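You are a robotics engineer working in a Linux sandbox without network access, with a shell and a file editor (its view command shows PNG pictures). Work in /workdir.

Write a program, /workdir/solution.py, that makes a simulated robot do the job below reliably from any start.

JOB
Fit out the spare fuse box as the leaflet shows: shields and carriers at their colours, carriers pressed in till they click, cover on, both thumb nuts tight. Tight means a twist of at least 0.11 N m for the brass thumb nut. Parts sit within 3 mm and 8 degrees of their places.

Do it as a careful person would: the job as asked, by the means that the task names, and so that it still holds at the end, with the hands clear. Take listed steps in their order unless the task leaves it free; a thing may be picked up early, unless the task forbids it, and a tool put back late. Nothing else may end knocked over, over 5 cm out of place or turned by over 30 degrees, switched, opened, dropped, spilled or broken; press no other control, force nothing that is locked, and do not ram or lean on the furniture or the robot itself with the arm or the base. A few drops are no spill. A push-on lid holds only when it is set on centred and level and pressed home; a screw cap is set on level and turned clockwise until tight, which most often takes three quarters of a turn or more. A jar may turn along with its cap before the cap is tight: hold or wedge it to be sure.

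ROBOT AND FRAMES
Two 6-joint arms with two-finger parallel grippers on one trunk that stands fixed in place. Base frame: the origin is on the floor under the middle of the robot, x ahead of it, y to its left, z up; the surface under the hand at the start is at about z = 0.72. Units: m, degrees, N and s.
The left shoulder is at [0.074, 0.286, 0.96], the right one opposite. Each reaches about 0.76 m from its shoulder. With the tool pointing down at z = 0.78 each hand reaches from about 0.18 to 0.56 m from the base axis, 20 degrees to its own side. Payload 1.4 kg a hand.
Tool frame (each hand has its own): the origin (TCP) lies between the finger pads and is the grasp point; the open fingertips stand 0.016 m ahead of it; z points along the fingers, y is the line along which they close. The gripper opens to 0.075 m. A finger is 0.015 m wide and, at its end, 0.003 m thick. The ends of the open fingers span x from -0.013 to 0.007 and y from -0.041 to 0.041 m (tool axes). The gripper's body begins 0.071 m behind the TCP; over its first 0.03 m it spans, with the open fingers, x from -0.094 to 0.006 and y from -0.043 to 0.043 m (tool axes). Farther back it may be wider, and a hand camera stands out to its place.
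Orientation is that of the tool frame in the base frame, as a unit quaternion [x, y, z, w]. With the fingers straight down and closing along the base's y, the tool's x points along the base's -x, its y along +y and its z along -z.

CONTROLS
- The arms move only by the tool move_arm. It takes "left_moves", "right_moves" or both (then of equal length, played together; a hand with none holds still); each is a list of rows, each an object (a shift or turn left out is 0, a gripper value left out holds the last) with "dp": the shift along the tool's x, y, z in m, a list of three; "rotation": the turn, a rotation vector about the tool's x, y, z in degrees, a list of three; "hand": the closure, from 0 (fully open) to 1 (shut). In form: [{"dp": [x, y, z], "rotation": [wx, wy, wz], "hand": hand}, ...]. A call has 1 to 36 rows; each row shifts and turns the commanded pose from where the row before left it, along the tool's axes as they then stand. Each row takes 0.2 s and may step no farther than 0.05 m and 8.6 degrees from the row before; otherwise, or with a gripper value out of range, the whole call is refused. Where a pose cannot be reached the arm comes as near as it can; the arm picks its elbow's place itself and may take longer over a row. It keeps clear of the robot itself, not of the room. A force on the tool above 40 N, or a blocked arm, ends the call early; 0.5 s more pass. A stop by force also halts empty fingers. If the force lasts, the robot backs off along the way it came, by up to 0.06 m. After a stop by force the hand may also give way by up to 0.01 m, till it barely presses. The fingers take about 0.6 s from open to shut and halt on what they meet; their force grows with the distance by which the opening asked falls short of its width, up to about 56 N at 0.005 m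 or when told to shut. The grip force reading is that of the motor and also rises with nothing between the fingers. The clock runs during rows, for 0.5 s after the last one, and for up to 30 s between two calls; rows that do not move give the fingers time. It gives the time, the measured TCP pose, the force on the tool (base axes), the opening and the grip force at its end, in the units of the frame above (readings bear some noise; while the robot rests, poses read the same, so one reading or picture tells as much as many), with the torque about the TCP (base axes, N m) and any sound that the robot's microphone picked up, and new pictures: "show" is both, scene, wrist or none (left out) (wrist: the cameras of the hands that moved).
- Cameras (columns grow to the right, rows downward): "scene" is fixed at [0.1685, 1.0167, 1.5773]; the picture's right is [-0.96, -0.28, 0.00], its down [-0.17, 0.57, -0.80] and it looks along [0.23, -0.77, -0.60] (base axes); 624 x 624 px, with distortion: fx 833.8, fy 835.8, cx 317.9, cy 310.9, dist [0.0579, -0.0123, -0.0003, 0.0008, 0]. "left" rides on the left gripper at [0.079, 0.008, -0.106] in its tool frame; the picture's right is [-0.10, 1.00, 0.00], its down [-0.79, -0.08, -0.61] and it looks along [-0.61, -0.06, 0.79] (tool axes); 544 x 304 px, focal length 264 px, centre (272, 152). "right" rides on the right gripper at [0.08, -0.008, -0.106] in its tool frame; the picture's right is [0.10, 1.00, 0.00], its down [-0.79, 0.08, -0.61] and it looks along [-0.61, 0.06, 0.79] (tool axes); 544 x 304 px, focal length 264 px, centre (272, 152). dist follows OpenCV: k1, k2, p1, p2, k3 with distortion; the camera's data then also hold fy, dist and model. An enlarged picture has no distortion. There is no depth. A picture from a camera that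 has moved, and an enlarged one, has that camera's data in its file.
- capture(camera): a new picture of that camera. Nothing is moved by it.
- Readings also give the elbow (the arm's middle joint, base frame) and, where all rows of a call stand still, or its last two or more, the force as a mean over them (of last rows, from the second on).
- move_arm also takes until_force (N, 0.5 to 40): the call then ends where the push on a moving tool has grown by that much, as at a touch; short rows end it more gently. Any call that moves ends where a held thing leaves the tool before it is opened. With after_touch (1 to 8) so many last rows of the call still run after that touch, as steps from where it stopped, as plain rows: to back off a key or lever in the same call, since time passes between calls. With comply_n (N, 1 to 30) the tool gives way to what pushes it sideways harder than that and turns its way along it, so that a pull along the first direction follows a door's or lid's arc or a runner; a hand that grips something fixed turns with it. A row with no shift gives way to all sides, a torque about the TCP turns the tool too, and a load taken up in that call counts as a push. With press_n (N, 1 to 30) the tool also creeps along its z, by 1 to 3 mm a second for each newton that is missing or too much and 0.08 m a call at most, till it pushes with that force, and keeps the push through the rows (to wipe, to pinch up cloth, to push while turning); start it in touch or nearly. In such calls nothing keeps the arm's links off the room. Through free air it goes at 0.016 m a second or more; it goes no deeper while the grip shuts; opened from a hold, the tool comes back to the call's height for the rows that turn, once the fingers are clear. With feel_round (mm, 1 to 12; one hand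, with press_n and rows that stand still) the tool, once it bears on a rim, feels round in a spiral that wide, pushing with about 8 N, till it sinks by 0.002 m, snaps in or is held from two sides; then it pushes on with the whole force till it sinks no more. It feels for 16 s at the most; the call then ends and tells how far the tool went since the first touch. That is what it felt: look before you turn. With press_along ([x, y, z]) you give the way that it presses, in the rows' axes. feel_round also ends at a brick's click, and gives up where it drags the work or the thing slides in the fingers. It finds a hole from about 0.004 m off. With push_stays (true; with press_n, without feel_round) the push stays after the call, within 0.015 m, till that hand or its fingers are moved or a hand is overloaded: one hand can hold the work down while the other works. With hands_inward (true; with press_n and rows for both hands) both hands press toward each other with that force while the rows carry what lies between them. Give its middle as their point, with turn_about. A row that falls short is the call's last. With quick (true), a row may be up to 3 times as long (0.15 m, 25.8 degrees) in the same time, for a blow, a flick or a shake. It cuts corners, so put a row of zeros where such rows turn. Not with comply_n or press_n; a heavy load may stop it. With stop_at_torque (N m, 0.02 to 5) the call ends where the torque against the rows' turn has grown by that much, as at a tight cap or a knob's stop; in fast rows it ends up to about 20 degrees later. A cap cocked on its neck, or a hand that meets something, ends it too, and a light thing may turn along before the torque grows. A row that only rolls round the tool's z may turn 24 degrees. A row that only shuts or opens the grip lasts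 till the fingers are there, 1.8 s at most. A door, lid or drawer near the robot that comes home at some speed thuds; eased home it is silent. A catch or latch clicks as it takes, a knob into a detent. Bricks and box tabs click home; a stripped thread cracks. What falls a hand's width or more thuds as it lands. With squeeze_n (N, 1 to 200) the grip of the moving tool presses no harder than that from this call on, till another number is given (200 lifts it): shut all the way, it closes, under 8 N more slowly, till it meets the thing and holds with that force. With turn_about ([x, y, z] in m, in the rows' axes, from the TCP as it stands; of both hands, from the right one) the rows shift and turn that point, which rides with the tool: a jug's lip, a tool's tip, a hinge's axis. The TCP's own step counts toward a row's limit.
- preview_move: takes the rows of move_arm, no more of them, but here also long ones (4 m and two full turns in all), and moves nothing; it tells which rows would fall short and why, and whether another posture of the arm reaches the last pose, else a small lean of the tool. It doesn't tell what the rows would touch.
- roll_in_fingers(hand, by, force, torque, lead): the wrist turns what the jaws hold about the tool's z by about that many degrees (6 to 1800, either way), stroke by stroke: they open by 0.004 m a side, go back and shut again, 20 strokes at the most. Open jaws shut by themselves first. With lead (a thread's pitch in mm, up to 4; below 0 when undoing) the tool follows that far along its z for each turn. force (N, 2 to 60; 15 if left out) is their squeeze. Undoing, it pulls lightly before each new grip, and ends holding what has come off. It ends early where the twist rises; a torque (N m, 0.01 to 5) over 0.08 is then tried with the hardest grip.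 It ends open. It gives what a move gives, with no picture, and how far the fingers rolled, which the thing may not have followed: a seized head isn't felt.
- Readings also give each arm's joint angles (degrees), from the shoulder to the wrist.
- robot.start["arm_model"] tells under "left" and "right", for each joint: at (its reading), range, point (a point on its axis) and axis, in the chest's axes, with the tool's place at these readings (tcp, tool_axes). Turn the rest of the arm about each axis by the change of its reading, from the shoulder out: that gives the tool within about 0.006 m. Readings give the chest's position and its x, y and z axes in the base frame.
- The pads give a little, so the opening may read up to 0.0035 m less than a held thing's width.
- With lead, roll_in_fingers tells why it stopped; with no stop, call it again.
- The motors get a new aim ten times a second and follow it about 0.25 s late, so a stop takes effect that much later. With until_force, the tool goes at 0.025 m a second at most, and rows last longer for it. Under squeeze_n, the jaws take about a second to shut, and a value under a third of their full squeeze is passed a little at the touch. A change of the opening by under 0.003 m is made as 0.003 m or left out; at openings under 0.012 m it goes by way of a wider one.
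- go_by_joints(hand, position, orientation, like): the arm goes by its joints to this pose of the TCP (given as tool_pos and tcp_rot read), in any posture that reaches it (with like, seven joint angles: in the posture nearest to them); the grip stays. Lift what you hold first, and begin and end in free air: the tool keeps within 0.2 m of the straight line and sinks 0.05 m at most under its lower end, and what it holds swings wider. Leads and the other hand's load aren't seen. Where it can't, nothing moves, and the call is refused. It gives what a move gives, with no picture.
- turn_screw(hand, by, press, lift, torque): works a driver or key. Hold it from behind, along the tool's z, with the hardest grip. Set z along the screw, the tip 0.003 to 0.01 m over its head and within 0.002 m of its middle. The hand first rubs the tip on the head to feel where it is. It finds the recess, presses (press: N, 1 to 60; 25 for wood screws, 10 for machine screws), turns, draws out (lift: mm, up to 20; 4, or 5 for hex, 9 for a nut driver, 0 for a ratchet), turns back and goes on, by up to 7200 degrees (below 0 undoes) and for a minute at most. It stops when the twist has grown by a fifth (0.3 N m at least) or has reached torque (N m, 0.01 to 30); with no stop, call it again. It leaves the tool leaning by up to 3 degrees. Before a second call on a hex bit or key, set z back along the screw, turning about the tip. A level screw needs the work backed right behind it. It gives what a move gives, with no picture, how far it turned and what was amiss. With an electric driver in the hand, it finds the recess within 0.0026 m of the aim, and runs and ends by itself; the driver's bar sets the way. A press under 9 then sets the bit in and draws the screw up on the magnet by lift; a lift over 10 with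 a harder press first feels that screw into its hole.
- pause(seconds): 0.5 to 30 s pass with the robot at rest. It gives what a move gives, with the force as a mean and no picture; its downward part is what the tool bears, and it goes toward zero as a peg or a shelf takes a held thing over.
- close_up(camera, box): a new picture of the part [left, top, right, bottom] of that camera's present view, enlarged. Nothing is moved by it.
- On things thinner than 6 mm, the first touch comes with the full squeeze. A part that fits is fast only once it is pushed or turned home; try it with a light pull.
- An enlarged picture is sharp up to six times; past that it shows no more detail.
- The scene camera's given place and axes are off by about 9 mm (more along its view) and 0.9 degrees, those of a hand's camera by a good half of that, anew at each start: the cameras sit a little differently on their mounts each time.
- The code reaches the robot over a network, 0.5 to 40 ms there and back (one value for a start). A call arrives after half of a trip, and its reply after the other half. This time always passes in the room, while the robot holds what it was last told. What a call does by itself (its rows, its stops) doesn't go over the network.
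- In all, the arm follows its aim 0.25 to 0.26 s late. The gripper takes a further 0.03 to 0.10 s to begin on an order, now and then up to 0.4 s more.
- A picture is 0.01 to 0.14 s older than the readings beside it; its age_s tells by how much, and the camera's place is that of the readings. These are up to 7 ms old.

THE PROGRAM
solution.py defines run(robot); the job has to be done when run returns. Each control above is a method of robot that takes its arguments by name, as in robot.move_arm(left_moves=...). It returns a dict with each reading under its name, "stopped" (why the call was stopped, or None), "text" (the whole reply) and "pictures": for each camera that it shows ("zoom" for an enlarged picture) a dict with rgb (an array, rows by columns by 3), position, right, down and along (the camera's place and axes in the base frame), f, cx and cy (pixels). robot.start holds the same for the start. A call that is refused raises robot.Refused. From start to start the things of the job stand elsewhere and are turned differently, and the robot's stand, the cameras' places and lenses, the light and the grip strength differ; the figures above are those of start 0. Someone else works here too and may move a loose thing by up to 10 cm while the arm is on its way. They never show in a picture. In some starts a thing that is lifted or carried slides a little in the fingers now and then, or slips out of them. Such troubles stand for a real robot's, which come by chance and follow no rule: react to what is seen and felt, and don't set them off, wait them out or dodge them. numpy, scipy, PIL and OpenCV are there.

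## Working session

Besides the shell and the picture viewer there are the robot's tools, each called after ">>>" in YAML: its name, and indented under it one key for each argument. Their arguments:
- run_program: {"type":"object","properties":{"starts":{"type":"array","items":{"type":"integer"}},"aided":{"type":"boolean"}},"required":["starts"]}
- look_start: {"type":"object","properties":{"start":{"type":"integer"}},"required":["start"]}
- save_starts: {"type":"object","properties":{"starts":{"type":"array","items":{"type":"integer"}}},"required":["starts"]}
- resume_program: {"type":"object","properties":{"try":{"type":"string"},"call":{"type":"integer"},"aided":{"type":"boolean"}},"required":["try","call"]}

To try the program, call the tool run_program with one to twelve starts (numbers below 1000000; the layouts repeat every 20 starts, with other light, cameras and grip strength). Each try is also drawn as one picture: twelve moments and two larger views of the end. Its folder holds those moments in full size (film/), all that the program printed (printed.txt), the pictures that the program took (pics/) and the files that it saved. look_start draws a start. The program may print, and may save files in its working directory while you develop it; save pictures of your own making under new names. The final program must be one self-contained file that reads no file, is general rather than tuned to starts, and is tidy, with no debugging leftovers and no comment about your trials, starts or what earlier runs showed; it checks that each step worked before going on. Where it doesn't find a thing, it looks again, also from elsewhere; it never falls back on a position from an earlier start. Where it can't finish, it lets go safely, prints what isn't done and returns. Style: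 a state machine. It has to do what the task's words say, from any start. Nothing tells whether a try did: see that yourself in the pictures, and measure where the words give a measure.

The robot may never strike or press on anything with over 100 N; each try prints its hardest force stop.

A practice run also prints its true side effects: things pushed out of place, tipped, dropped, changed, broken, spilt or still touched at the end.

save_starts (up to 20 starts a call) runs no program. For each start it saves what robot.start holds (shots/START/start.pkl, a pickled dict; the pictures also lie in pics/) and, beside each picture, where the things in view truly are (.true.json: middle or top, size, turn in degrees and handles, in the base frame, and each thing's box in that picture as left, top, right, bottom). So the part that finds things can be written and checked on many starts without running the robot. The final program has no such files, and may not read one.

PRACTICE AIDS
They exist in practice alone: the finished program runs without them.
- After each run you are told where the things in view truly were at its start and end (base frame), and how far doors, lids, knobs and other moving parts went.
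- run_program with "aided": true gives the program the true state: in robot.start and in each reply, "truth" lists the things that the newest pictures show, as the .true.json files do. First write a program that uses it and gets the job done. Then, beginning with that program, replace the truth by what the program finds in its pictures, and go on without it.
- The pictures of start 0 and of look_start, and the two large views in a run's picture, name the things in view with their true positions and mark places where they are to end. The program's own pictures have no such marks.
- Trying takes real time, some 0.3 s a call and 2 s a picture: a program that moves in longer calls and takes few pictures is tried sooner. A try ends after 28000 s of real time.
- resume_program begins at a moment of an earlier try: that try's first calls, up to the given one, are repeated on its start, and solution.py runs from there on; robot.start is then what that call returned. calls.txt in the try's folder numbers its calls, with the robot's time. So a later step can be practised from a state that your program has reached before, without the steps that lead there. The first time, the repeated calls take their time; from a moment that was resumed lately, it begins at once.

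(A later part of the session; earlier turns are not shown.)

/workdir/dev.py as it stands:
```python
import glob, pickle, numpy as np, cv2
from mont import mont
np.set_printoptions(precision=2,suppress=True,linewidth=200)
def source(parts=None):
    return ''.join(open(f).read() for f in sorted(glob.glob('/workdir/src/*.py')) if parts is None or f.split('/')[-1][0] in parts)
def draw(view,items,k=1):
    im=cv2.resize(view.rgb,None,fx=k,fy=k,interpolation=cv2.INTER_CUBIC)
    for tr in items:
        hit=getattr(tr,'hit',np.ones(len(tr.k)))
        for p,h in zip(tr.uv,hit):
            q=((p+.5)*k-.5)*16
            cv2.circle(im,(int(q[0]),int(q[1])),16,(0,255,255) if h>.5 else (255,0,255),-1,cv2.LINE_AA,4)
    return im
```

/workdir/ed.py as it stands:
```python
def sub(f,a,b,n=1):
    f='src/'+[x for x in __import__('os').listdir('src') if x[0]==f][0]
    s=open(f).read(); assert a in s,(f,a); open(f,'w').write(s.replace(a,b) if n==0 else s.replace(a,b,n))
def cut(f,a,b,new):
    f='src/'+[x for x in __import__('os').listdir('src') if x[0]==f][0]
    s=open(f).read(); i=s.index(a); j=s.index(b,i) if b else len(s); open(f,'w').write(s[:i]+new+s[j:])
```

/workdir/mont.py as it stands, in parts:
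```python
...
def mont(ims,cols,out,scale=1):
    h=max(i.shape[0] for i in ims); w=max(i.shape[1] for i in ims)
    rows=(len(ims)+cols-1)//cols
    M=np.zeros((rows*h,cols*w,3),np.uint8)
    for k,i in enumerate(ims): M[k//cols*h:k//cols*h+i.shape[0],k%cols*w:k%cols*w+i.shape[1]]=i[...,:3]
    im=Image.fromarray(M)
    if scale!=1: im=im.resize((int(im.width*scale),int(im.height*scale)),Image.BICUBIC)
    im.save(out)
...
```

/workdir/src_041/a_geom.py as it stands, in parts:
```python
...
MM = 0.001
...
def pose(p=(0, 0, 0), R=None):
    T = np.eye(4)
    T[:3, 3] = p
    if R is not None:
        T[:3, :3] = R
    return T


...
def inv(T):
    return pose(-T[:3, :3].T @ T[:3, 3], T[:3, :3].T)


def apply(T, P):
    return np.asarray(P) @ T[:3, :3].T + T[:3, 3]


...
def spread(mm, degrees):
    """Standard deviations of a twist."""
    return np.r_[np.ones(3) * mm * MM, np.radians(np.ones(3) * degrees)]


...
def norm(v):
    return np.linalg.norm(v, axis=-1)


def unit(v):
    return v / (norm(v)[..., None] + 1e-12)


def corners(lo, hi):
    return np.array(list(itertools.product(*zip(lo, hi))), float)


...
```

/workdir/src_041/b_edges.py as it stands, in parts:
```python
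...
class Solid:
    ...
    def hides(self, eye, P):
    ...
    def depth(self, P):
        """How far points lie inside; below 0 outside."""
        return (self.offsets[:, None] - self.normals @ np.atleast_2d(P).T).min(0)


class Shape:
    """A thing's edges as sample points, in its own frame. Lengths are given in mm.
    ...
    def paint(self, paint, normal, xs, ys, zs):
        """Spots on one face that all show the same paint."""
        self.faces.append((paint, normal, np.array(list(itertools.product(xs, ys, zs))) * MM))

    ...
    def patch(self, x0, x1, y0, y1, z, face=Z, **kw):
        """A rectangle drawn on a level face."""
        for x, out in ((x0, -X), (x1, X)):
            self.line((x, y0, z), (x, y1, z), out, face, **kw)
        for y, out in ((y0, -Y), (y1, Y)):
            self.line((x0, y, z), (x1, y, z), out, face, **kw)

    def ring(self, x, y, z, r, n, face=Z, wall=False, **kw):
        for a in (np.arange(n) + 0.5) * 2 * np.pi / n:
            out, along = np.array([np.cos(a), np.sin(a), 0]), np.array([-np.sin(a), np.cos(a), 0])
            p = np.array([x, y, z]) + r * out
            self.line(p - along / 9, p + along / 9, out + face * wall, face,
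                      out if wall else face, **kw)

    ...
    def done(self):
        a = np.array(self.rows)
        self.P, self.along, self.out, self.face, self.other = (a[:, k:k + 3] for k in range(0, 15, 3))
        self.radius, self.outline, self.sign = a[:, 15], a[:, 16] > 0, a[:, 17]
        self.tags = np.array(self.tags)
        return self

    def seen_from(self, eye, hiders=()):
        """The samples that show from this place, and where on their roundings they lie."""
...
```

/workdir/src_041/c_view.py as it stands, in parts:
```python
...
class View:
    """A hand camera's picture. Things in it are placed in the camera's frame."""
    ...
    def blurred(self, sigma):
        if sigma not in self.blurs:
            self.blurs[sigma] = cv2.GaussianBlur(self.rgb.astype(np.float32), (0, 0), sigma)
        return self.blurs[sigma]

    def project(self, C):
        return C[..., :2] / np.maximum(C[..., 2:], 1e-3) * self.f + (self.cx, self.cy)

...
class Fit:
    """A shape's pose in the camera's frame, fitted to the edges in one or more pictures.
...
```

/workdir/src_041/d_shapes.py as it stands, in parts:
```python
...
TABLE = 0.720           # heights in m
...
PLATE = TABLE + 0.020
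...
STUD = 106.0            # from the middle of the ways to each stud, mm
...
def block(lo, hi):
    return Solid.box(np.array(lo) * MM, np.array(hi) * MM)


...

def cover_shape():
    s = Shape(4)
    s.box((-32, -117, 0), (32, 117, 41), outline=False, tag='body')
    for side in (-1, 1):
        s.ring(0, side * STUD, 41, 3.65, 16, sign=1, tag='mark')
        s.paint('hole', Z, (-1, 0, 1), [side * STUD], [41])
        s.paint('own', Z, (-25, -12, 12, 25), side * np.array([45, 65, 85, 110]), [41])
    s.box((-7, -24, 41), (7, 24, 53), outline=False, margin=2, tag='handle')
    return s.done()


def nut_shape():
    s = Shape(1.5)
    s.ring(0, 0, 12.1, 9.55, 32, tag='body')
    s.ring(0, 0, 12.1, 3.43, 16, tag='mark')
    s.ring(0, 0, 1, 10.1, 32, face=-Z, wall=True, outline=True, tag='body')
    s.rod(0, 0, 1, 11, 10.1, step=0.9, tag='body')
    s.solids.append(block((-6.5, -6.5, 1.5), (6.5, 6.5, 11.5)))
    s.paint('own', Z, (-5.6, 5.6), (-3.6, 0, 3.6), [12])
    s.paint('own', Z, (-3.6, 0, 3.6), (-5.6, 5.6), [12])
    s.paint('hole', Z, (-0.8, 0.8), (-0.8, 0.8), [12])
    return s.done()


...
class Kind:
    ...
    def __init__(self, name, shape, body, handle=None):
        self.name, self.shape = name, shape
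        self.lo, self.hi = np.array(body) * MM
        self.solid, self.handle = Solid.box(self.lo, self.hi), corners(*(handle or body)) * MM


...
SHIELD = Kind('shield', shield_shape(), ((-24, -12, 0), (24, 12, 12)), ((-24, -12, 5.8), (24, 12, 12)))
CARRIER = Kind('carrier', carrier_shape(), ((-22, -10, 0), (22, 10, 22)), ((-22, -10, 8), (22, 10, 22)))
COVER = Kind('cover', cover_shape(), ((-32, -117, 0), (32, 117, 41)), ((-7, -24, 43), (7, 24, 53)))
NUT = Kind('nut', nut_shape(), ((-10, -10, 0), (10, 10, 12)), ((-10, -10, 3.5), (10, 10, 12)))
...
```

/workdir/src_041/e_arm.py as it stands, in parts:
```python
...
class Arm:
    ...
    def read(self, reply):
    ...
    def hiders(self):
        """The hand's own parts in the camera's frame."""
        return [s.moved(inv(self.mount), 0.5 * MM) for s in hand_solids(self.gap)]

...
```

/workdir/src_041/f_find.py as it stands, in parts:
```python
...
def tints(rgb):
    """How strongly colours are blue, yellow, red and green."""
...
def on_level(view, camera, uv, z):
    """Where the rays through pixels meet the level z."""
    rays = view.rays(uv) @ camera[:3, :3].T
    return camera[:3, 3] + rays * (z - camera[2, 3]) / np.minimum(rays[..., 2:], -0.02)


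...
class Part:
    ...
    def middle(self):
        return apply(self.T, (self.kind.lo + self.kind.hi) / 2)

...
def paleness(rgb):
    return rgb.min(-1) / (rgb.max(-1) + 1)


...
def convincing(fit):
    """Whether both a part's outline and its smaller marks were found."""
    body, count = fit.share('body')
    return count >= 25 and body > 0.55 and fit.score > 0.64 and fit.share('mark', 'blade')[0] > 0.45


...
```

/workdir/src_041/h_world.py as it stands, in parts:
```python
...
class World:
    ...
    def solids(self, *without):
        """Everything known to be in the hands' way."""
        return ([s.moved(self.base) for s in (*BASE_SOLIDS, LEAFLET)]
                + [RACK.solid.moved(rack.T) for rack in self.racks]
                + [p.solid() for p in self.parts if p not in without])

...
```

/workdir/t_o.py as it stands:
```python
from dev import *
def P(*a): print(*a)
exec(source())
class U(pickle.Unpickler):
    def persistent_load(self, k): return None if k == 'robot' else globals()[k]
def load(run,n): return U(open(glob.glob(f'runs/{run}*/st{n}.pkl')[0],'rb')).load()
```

```bash
cd /workdir && python3 - <<'E'
from ed import *
cut('d','def cover_shape():','def nut_shape','''def cover_shape():
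    s = Shape(4)
    s.box((-32, -117, 0), (32, 117, 41), outline=False, solid=False, tag='body')
    s.solids.append(block((-31.7, -116.7, 39.3), (31.7, 116.7, 40.7)))
    s.patch(-30, 30, -115, 115, 0, face=-Z, step=8, tag='inside')
    s.patch(-30, 30, -115, 115, 39, face=-Z, step=8, tag='inside')
    for side in (-1, 1):
        s.solids.append(block((side * 31 - 0.7, -116.7, 0.3), (side * 31 + 0.7, 116.7, 40.7)))
        s.solids.append(block((-31.7, side * 116 - 0.7, 0.3), (31.7, side * 116 + 0.7, 40.7)))
        s.ring(0, side * STUD, 41, 3.65, 16, sign=1, tag='mark')
        s.paint('hole', Z, (-1, 0, 1), [side * STUD], [41])
        s.paint('own', Z, (-25, -12, 12, 25), side * np.array([45, 65, 85, 110]), [41])
    s.box((-7, -24, 41), (7, 24, 53), outline=False, margin=2, tag='handle')
    return s.done()


''')
E
cat > hunt.py <<'E'
def edge_field(view):
    """Each pixel's edge as a vector at twice its angle, of length 1 where it is clear."""
    gx, gy = (cv2.Sobel(view.blurred(0.6), -1, dx, 1 - dx, scale=0.25) for dx in (1, 0))
    field = np.stack([(gx * gx - gy * gy).sum(-1), 2 * (gx * gy).sum(-1)], -1)
    return field / (norm(field)[..., None] + 16 ** 2)


def paint_field(view, colour):
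    """From -1 to 1, how much each pixel looks like this colour."""
    rgb = view.blurred(0.8)
    r, g, b = np.moveaxis(rgb, -1, 0) / (rgb.max(-1) + 15)
    if colour == 'brass':
        field = np.minimum((g - b - 0.25) / 0.1, (g / r - 0.66) / 0.05)
    elif colour == 'white':
        field = np.minimum((paleness(rgb) - 0.72) / 0.08, (rgb.max(-1) - 150) / 40)
    elif colour == 'cream':
        field = np.minimum.reduce([(g / r - 0.86) / 0.05, (paleness(rgb) - 0.55) / 0.08,
                                   np.maximum((g - b - 0.03) / 0.04, (rgb.min(-1) - 210) / 20)])
    else:
        field = (tints(rgb)[colour] - 0.2) / 0.1
    return np.clip(field, -1, 1).astype(np.float32)


@functools.cache
def aspects(kind):
    """Ways to look at a part, some of its edge samples, and which of these show from each way."""
    shape, ways = kind.shape, unit(np.random.default_rng(0).normal(size=(600, 3)))
    k = np.arange(0, len(shape.P), len(shape.P) // 130 + 1)
    return ways, k, np.array([np.isin(k, shape.seen_from(kind.middle + 0.25 * way)[0]) for way in ways])


class Hunt:
    """Looks in one picture for a part that may lie any way up, with a swarm of poses."""

    def __init__(self, view, camera, part, hiders, known):
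        self.view, self.camera, self.kind = view, camera, part.kind
        rays = view.rays(np.stack(np.meshgrid(np.arange(view.width), np.arange(view.height)), -1))
        self.open = np.ones(rays.shape[:2], np.float32)
        for solid in hiders:
            self.open *= ~solid.hides(np.zeros(3), rays.reshape(-1, 3)).reshape(self.open.shape)
        self.open = cv2.erode(self.open, np.ones((3, 3)))
        self.edges = edge_field(view) * self.open[..., None]
        self.paints = {'own': paint_field(view, part.colour) * self.open, 'pale': paint_field(view, 'cream') * self.open}
        self.known = known
        self.rng = np.random.default_rng(0)

    def sample(self, field, C):
        uv = self.view.project(C).astype(np.float32)
        return cv2.remap(field, uv[..., 0], uv[..., 1], cv2.INTER_LINEAR)

    def scores(self, R, p, blur):
        kind, shape = self.kind, self.kind.shape
        place = lambda P: np.einsum('nij,kj->nki', R, P - kind.middle, optimize=True) + p[:, None]
        ways, k, shows = aspects(kind)
        eye = unit(-np.einsum('nji,nj->ni', R, p))
        P = shape.P[k] + 0.7 * shape.out[k] * shape.radius[k, None]
        C = place(P)
        t = place(P + shape.along[k]) - C
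        t = t[..., :2] - C[..., :2] * t[..., 2:] / C[..., 2:]
        ex, ey = np.moveaxis(self.sample(cv2.GaussianBlur(self.edges, (0, 0), blur), C), -1, 0) * max(1, blur / 1.5)
        length = norm(t) + 1e-6
        along = (ex * (t[..., 1] ** 2 - t[..., 0] ** 2) - 2 * ey * t[..., 0] * t[..., 1]) / length ** 2
        seen = shows[(eye @ ways.T).argmax(1)] * np.minimum(length, 1)
        score = (seen * (np.minimum(along, 0.8) - 0.25 * self.sample(self.open, C))).sum(1) / shows.sum(1).mean()
        for name, field in self.paints.items():
            faces = [(spots, np.maximum(eye @ normal, 0)) for paint, normal, spots in shape.faces if paint == name]
            if faces:
                agree = sum(facing * self.sample(field, place(spots)).sum(1) for spots, facing in faces)
                score += 0.25 * agree / (sum(facing * len(spots) for spots, facing in faces) + 2)
        box = apply(self.camera, place(corners(kind.lo, kind.hi)))
        score -= np.maximum(TABLE - 0.004 - box[..., 2].min(1), 0) * 20
        middle = apply(self.camera, p)
        return score - sum(solid.depth(middle) > -0.002 for solid in self.known)

    def run(self, near):
        view, camera, kind, rng = self.view, self.camera, self.kind, self.rng
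        uv = np.argwhere(self.paints['own'] > 0.3)[:, ::-1]
        weight = np.exp(-norm((on_level(view, camera, uv, PLATE) - near)[:, :2]) / 0.05) if len(uv) else []
        if len(uv) < 10: return []
        n = 20000
        uv = uv[rng.choice(len(uv), n, p=weight / weight.sum())]
        R = Rotation.random(n, random_state=rng).as_matrix()
        spots = np.concatenate([s for paint, _, s in kind.shape.faces if paint == 'own']) - kind.middle
        spot = np.einsum('nij,nj->ni', R, spots[rng.integers(len(spots), size=n)])
        up = camera[2, :3] @ R
        height = TABLE + rng.uniform(0, 0.04, n) + np.abs(up) @ (kind.hi - kind.lo) / 2 + spot @ camera[2, :3]
        p = apply(inv(camera), on_level(view, camera, uv, height[:, None])) - spot
        size = norm(kind.hi - kind.lo)
        score = self.scores(R, p, 3)
        for keep, tries, blur, step in ((1000, 8, 3, 1), (500, 12, 2.5, .8), (300, 20, 2, .6), (200, 20, 1.5, .45), (100, 30, 1.2, .3), (60, 30, 1, .2), (40, 30, 1, .15)):
            best = np.argsort(-score)[:keep]
            R, p = np.repeat(R[best], tries, 0), np.repeat(p[best], tries, 0)
            d = rng.normal(size=(keep, tries, 6)) * step * rng.uniform(0.3, 1, (keep, tries, 1))
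            d[:, 0] = 0
            d = d.reshape(-1, 6)
            extent = kind.hi - kind.lo
            R = R @ Rotation.from_rotvec(d[:, 3:] * 0.011 / np.sqrt(size ** 2 - extent ** 2)).as_matrix()
            p = p * (1 + 0.02 * rng.normal(size=(len(p), 1)) * step * (d[:, :1] != 0)) + np.einsum('nij,nj->ni', R, d[:, :3] * (0.003 + extent / 20))
            score = self.scores(R, p, blur).reshape(keep, tries)
            pick = np.arange(keep) * tries + score.argmax(1)
            R, p, score = R[pick], p[pick], score.max(1)
        return [(score[i], pose(p[i], R[i]) @ pose(-kind.middle)) for i in np.argsort(-score)]
E
cat > t_hunt.py <<'E'
from t_o import *
import sys,time
exec(open('hunt.py').read())
for K in (SHIELD,CARRIER,COVER,NUT): K.middle=(K.lo+K.hi)/2
CASES={'a':(142,242,123),'b':(145,230,114),'c':(146,396,188),'d':(152,298,148),'e':(157,247,122),'f':(158,252,129),'g':(149,523,256),'h':(149,542,262),'i':(143,430,201),'j':(143,512,235),'k':(153,702,329),'l':(155,750,331),'m':(153,281,140),'n':(150,105,43),'o':(155,306,139),'p':(140,77,29)}
ims=[]
for c in sys.argv[1]:
    s,call,k=CASES[c]; job=load(f'041_start{s}',call); L=pickle.load(open(f'runs/041_start{s}/log.pkl','rb')); w=job.world
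    for i in range(k,k+3):
        l=L[i]; arm=job.left if l['side']=='left' else job.right; arm.q,arm.gap=l['q'],l['gap']
        v=View(l['pic']); t=time.time()
        H=Hunt(v,arm.camera,w.lost,arm.hiders(),w.solids()); res=H.run(w.lost.middle); t1=time.time()-t
        fits=[(Fit([v],w.lost.kind.shape,T,spread(5,8),arm.hiders(),2.5),sc) for sc,T in res[:12]]
        if not fits: ims.append(v.rgb); print(c,i,'none'); continue
        sc=H.scores(np.array([f.T[:3,:3] for f,_ in fits]),np.array([apply(f.T,H.kind.middle) for f,_ in fits]),1)
        j=int(np.argmax(sc+np.array([f.score for f,_ in fits]))); f=fits[j][0]; T=arm.camera@f.T
        print(c,i,w.lost,f'{t1:.1f}s hunt {res[0][0]:.2f} {sc[j]:.2f} fit {f.score:.2f} {f.count} {convincing(f)}',(apply(T,H.kind.middle)*1000).round(),T[2,:3])
        u=v.project(apply(f.T,H.kind.middle)); k2=1 if H.kind is COVER else 3
        im=draw(v,f.traces,k2); hw,hh=(200,130)
        x0=int(np.clip(u[0]*k2-hw,0,im.shape[1]-2*hw)); y0=int(np.clip(u[1]*k2-hh,0,im.shape[0]-2*hh)); ims.append(im[y0:y0+2*hh,x0:x0+2*hw])
mont([cv2.resize(i,(272,177),interpolation=cv2.INTER_AREA) for i in ims],6,'v/a.png')
E
python3 t_hunt.py abcdefghijklmnop
```

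```text
a 123 green carrier 1.4s hunt 0.34 0.30 fit 0.85 21 False [355.  38. 745.] [0.94 0.34 0.01]
a 124 green carrier 1.1s hunt 0.44 0.43 fit 0.60 97 False [443. 105. 758.] [-0.3  -0.57  0.76]
a 125 none
b 114 green carrier 1.2s hunt 0.49 0.51 fit 0.79 142 True [500.  85. 741.] [-0.6   0.01 -0.8 ]
b 115 green carrier 1.0s hunt 0.34 0.31 fit 0.81 53 False [500.  86. 743.] [-0.6  0.  -0.8]
b 116 green carrier 1.1s hunt 0.40 0.31 fit 0.61 116 False [406. 122. 767.] [-0.24  0.41  0.88]
c 188 blue carrier 1.1s hunt 0.65 0.65 fit 0.83 142 True [ 416. -302.  743.] [-0.57  0.02 -0.82]
c 189 blue carrier 1.2s hunt 0.66 0.67 fit 0.82 144 True [ 416. -302.  742.] [ 0.57 -0.01 -0.82]
c 190 blue carrier 1.0s hunt 0.58 0.58 fit 0.81 137 True [ 416. -303.  741.] [ 0.57 -0.02 -0.82]
d 148 red carrier 1.1s hunt 0.66 0.66 fit 0.78 161 True [493. -44. 746.] [ 0.14 -0.51  0.85]
d 149 red carrier 1.1s hunt 0.71 0.73 fit 0.84 124 True [495. -46. 747.] [ 0.12 -0.51  0.85]
d 150 red carrier 1.1s hunt 0.41 0.35 fit 0.75 154 True [514. -59. 737.] [ 0.14 -0.53  0.83]
e 122 green carrier 1.0s hunt 0.32 0.31 fit 0.76 101 True [ 449. -340.  739.] [-1.    0.   -0.04]
e 123 green carrier 1.1s hunt 0.51 0.52 fit 0.80 139 True [ 449. -337.  745.] [1.   0.01 0.09]
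e 124 green carrier 1.0s hunt 0.61 0.60 fit 0.80 138 True [ 451. -342.  738.] [ 1.   -0.   -0.02]
f 129 green carrier 1.1s hunt 0.76 0.66 fit 0.78 149 True [ 455. -217.  729.] [ 0.2  -0.83  0.52]
f 130 green carrier 1.0s hunt 0.76 0.68 fit 0.79 132 True [ 456. -214.  731.] [ 0.03 -0.87  0.49]
f 131 green carrier 1.1s hunt 0.47 0.44 fit 0.76 131 True [ 450. -210.  742.] [ 0.31 -0.83  0.46]
g 256 white carrier 1.2s hunt 0.64 0.62 fit 0.82 146 True [454.  50. 760.] [ 0.02  1.   -0.06]
g 257 white carrier 1.1s hunt 0.72 0.69 fit 0.84 150 True [455.  48. 764.] [ 0.02 -1.    0.02]
g 258 white carrier 1.1s hunt 0.42 0.31 fit 0.45 143 False [ 384. -220.  769.] [-0.88 -0.46  0.09]
h 262 white carrier 1.2s hunt 0.63 0.62 fit 0.82 144 True [453.  51. 762.] [ 0.   -1.   -0.03]
h 263 white carrier 1.1s hunt 0.77 0.67 fit 0.84 150 True [456.  48. 764.] [-0.02  1.    0.04]
h 264 white carrier 1.1s hunt 0.56 0.54 fit 0.71 157 True [466.  52. 756.] [0.35 0.21 0.92]
i 201 white carrier 1.1s hunt 0.79 0.72 fit 0.83 123 True [ 469. -215.  761.] [ 0.26 -0.96  0.07]
i 202 white carrier 1.2s hunt 0.63 0.66 fit 0.83 155 True [ 475. -216.  750.] [ 0.01  1.   -0.02]
i 203 white carrier 1.2s hunt 0.52 0.51 fit 0.51 145 False [ 483. -249.  743.] [-0.09  0.11 -0.99]
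j 235 cream cover 1.6s hunt 0.24 0.26 fit 0.61 201 False [459. 221. 747.] [ 0.23 -0.02  0.97]
j 236 cream cover 1.2s hunt 0.25 0.25 fit 0.60 128 False [442. 204. 811.] [-0.73 -0.5  -0.46]
j 237 cream cover 1.2s hunt 0.27 0.17 fit 0.80 77 False [398. 227. 777.] [ 1.   -0.01  0.04]
k 329 cream cover 1.1s hunt 0.26 0.21 fit 0.62 161 False [609. 139. 780.] [-0.94  0.09 -0.32]
k 330 cream cover 1.1s hunt 0.25 0.27 fit 0.82 175 False [601. 255. 752.] [ 0.02 -0.02 -1.  ]
k 331 cream cover 1.1s hunt 0.36 0.37 fit 0.84 284 False [607. 233. 753.] [-0.02  0.03 -1.  ]
l 331 cream cover 1.1s hunt 0.33 0.35 fit 0.56 230 False [478. 322. 768.] [-1.   -0.04 -0.06]
l 332 cream cover 1.1s hunt 0.26 0.26 fit 0.61 82 False [429. 328. 808.] [-0.93 -0.15  0.35]
l 333 cream cover 1.0s hunt 0.32 0.24 fit 0.76 127 False [487. 323. 761.] [ 0.97 -0.09 -0.23]
m 140 green carrier 1.1s hunt 0.69 0.69 fit 0.84 137 True [490.  89. 761.] [-0.01 -1.    0.03]
m 141 green carrier 1.1s hunt 0.41 0.51 fit 0.75 147 True [489.  91. 758.] [ 0.    1.   -0.07]
m 142 green carrier 1.2s hunt 0.36 0.35 fit 0.43 102 False [509. 132. 751.] [ 0.29  0.05 -0.95]
n 43 white shield 1.1s hunt 0.54 0.55 fit 0.81 83 False [470. 246. 742.] [ 0.54 -0.78 -0.32]
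n 44 white shield 1.0s hunt 0.57 0.51 fit 0.78 82 False [467. 261. 732.] [-0.44  0.72 -0.53]
n 45 white shield 1.0s hunt 0.57 0.55 fit 0.81 83 False [461. 243. 757.] [ 1.   -0.04 -0.01]
o 139 yellow shield 1.0s hunt 0.66 0.65 fit 0.81 83 False [442. 170. 762.] [0.08 1.   0.06]
o 140 yellow shield 0.9s hunt 0.63 0.59 fit 0.80 61 False [446. 174. 753.] [ 0.11 -0.96  0.24]
o 141 yellow shield 1.0s hunt 0.63 0.61 fit 0.77 157 True [442. 173. 767.] [ 0.33  0.94 -0.08]
p 29 white shield 1.1s hunt 0.62 0.69 fit 0.82 157 True [415. 244. 731.] [-0.01 -0.04  1.  ]
p 30 white shield 1.0s hunt 0.39 0.21 fit 0.56 89 False [448. 349. 741.] [ 1.   -0.01  0.03]
p 31 white shield 1.0s hunt 0.33 0.23 fit 0.65 32 False [434. 353. 752.] [-0.59  0.81 -0.02]
```

View /workdir/v/a.png

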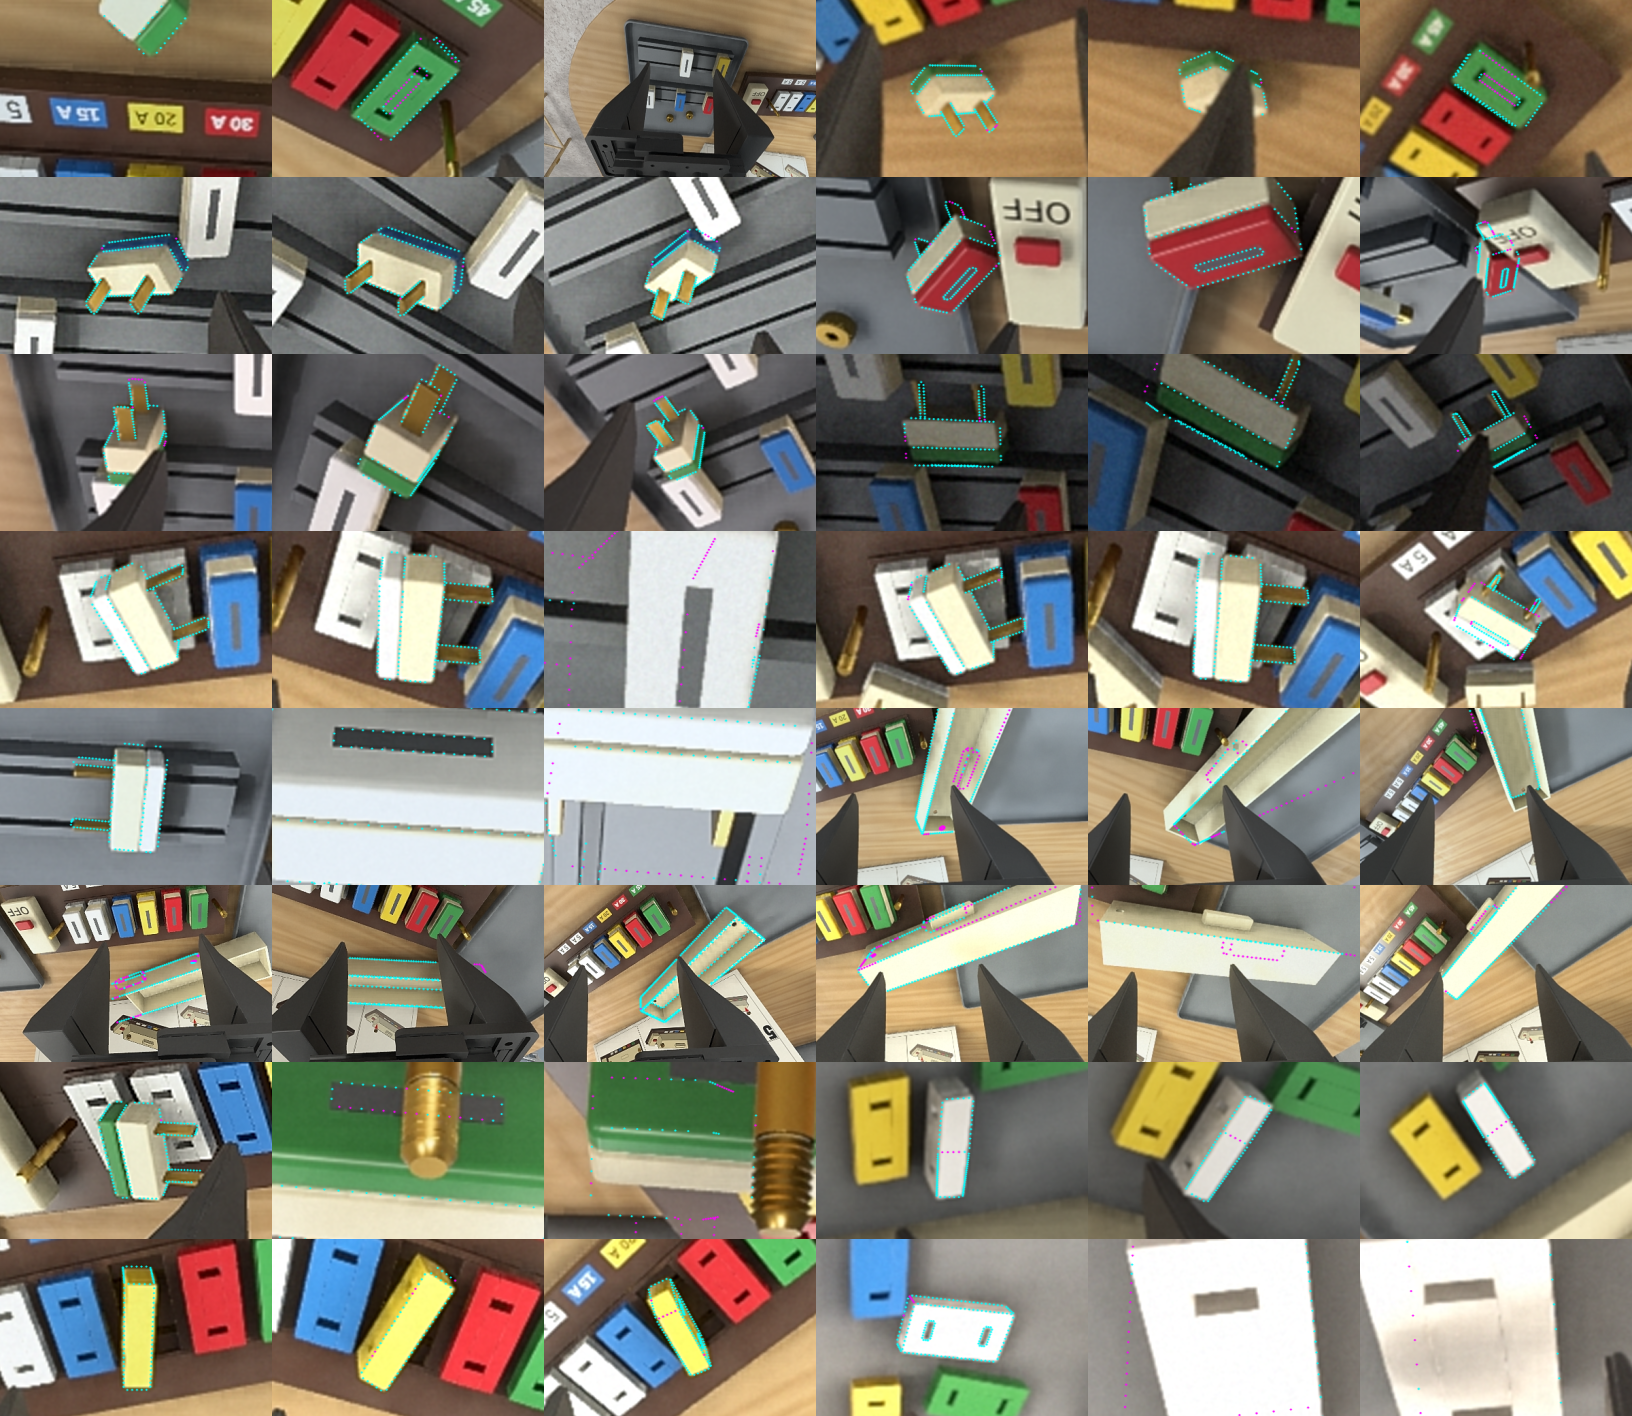

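```bash
cd /workdir && python3 - <<'E'
from ed import *
sub('d',"""    s.box((-7, -24, 41), (7, 24, 53), outline=False, margin=2, tag='handle')
    return s.done()


def nut""","""        s.paint('own', side * X, [side * 32], range(-110, 111, 44), (6, 35))
    s.paint('own', -Z, (-25, 25), range(-110, 111, 44), [0])
    s.box((-7, -24, 41), (7, 24, 53), outline=False, margin=2, tag='handle')
    return s.done()


def nut""")
sub('d',"""        self.lo, self.hi = np.array(body) * MM
""","""        self.lo, self.hi = np.array(body) * MM
        self.middle, self.size = (self.lo + self.hi) / 2, self.hi - self.lo
""")
sub('f',"apply(self.T, (self.kind.lo + self.kind.hi) / 2)","apply(self.T, self.kind.middle)")
s=open('hunt.py').read()
i=s.index('    def run(')
s=s[:i]+'''    def shaken(self, R, p, steps):
        """The poses moved at random: their corners by about so many mm, and more lengthwise."""
        size = self.kind.size
        d = self.rng.normal(size=(len(p), 7)) * steps[:, None] * MM
        R = R @ Rotation.from_rotvec(2 * d[:, :3] / np.sqrt(size @ size - size ** 2)).as_matrix()
        return R, p * (1 + 4 * d[:, 6:]) + np.einsum('nij,nj->ni', R, d[:, 3:6] * (0.6 + size / 0.08))

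    def run(self, near):
        view, camera, kind, rng = self.view, self.camera, self.kind, self.rng
        uv = np.argwhere(self.paints['own'] > 0.3)[:, ::-1]
        weight = np.exp(-norm((on_level(view, camera, uv, PLATE) - near)[:, :2]) / 0.05) if len(uv) else []
        if len(uv) < 10: return []
        n = 30000
        uv = uv[rng.choice(len(uv), n, p=weight / weight.sum())]
        stances = Rotation.create_group('O').as_matrix()
        stances = stances[np.abs(stances[:, 2]) @ kind.size < 0.1]
        R = camera[:3, :3].T @ Rotation.from_rotvec(rng.uniform(0, 2 * np.pi, (n, 1)) * Z).as_matrix() @ rng.choice(stances, n)
        R = self.shaken(R, np.zeros((n, 3)), np.full(n, 9))[0]
        spots = np.concatenate([s for paint, _, s in kind.shape.faces if paint == 'own']) - kind.middle
        spot = np.einsum('nij,nj->ni', R, rng.choice(spots, n) * rng.uniform(0.5, 1, (n, 3)) ** 0.3)
        up = camera[2, :3] @ R
        height = TABLE + rng.uniform(0, 0.035, n) + np.abs(up) @ kind.size / 2 + spot @ camera[2, :3]
        p = apply(inv(camera), on_level(view, camera, uv, height[:, None])) - spot
        score = self.scores(R, p, 3.5)
        for k in range(ROUNDS):
            keep, blur = int(1500 * 0.72 ** k) + 10, 1 + 2.5 * 0.75 ** k
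            tries = 8000 // keep
            best = np.repeat(np.argsort(-score)[:keep], tries)
            steps = blur * rng.uniform(0.2, 1.5, len(best)) * (np.arange(len(best)) % tries > 0)
            R, p = self.shaken(R[best], p[best], steps)
            score = self.scores(R, p, blur)
            best = np.arange(keep) * tries + score.reshape(keep, tries).argmax(1)
            R, p, score = R[best], p[best], score[best]
        return [(score[i], pose(p[i], R[i]) @ pose(-kind.middle)) for i in np.argsort(-score)]
ROUNDS=14
'''
open('hunt.py','w').write(s)
E
sed -i "s/for i in range(k,k+3)/for i in range(k,k+int(sys.argv[2]))/" t_hunt.py; python3 t_hunt.py jkl 8
```

```text
j 235 cream cover 3.5s hunt 0.43 0.39 fit 0.73 191 False [444. 222. 757.] [ 0.21 -0.04 -0.98]
j 236 cream cover 3.1s hunt 0.53 0.51 fit 0.78 233 False [444. 222. 758.] [ 0.19 -0.04 -0.98]
j 237 cream cover 3.1s hunt 0.48 0.44 fit 0.77 196 False [448. 221. 755.] [-0.21  0.03 -0.98]
j 238 cream cover 3.1s hunt 0.29 0.29 fit 0.82 159 False [441. 222. 754.] [ 0.12 -0.02 -0.99]
j 239 cream cover 3.1s hunt 0.47 0.46 fit 0.82 192 False [442. 222. 754.] [ 0.13 -0.01 -0.99]
j 240 cream cover 3.0s hunt 0.65 0.63 fit 0.81 332 False [444. 220. 758.] [-0.2   0.03 -0.98]
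j 241 cream cover 3.0s hunt 0.40 0.38 fit 0.75 178 False [447. 224. 754.] [ 0.2  -0.04 -0.98]
j 242 cream cover 3.2s hunt 0.51 0.50 fit 0.81 253 False [438. 222. 752.] [ 0.13 -0.02 -0.99]
k 329 cream cover 2.7s hunt 0.53 0.53 fit 0.84 265 False [606. 237. 752.] [ 0.02 -0.03 -1.  ]
k 330 cream cover 3.0s hunt 0.40 0.38 fit 0.85 166 False [607. 240. 752.] [ 0.02 -0.03 -1.  ]
k 331 cream cover 2.9s hunt 0.59 0.57 fit 0.84 284 False [607. 234. 753.] [ 0.02 -0.03 -1.  ]
k 332 cream cover 2.9s hunt 0.19 0.18 fit 0.70 187 False [444. 179. 772.] [-0.15  0.01 -0.99]
k 333 cream cover 2.9s hunt 0.55 0.55 fit 0.83 324 False [608. 233. 750.] [-0.01  0.04 -1.  ]
k 334 cream cover 2.9s hunt 0.36 0.34 fit 0.85 195 False [606. 235. 751.] [-0.03  0.05 -1.  ]
k 335 cream cover 2.8s hunt 0.45 0.46 fit 0.83 240 False [607. 238. 752.] [ 0.01 -0.03 -1.  ]
k 336 cream cover 2.8s hunt 0.32 0.33 fit 0.83 218 False [606. 233. 744.] [ 0.02 -0.05 -1.  ]
l 331 cream cover 3.0s hunt 0.58 0.59 fit 0.83 251 False [475. 327. 767.] [ 0.99  0.1  -0.02]
l 332 cream cover 2.9s hunt 0.57 0.58 fit 0.82 281 True [477. 327. 767.] [ 1.   -0.1   0.01]
l 333 cream cover 3.0s hunt 0.56 0.49 fit 0.77 113 False [488. 336. 761.] [ 0.93 -0.09 -0.36]
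l 334 cream cover 2.8s hunt 0.35 0.35 fit 0.79 200 True [472. 327. 765.] [ 1.   -0.09 -0.  ]
l 335 cream cover 3.0s hunt 0.61 0.61 fit 0.77 142 False [485. 328. 763.] [0.99 0.09 0.13]
l 336 cream cover 2.8s hunt 0.47 0.43 fit 0.73 255 False [474. 325. 767.] [-1.   -0.1  -0.02]
l 337 cream cover 2.7s hunt 0.50 0.46 fit 0.82 211 True [476. 326. 767.] [-1.    0.09  0.01]
l 338 cream cover 2.7s hunt 0.52 0.49 fit 0.82 255 True [470. 327. 763.] [-1.    0.08  0.01]
```

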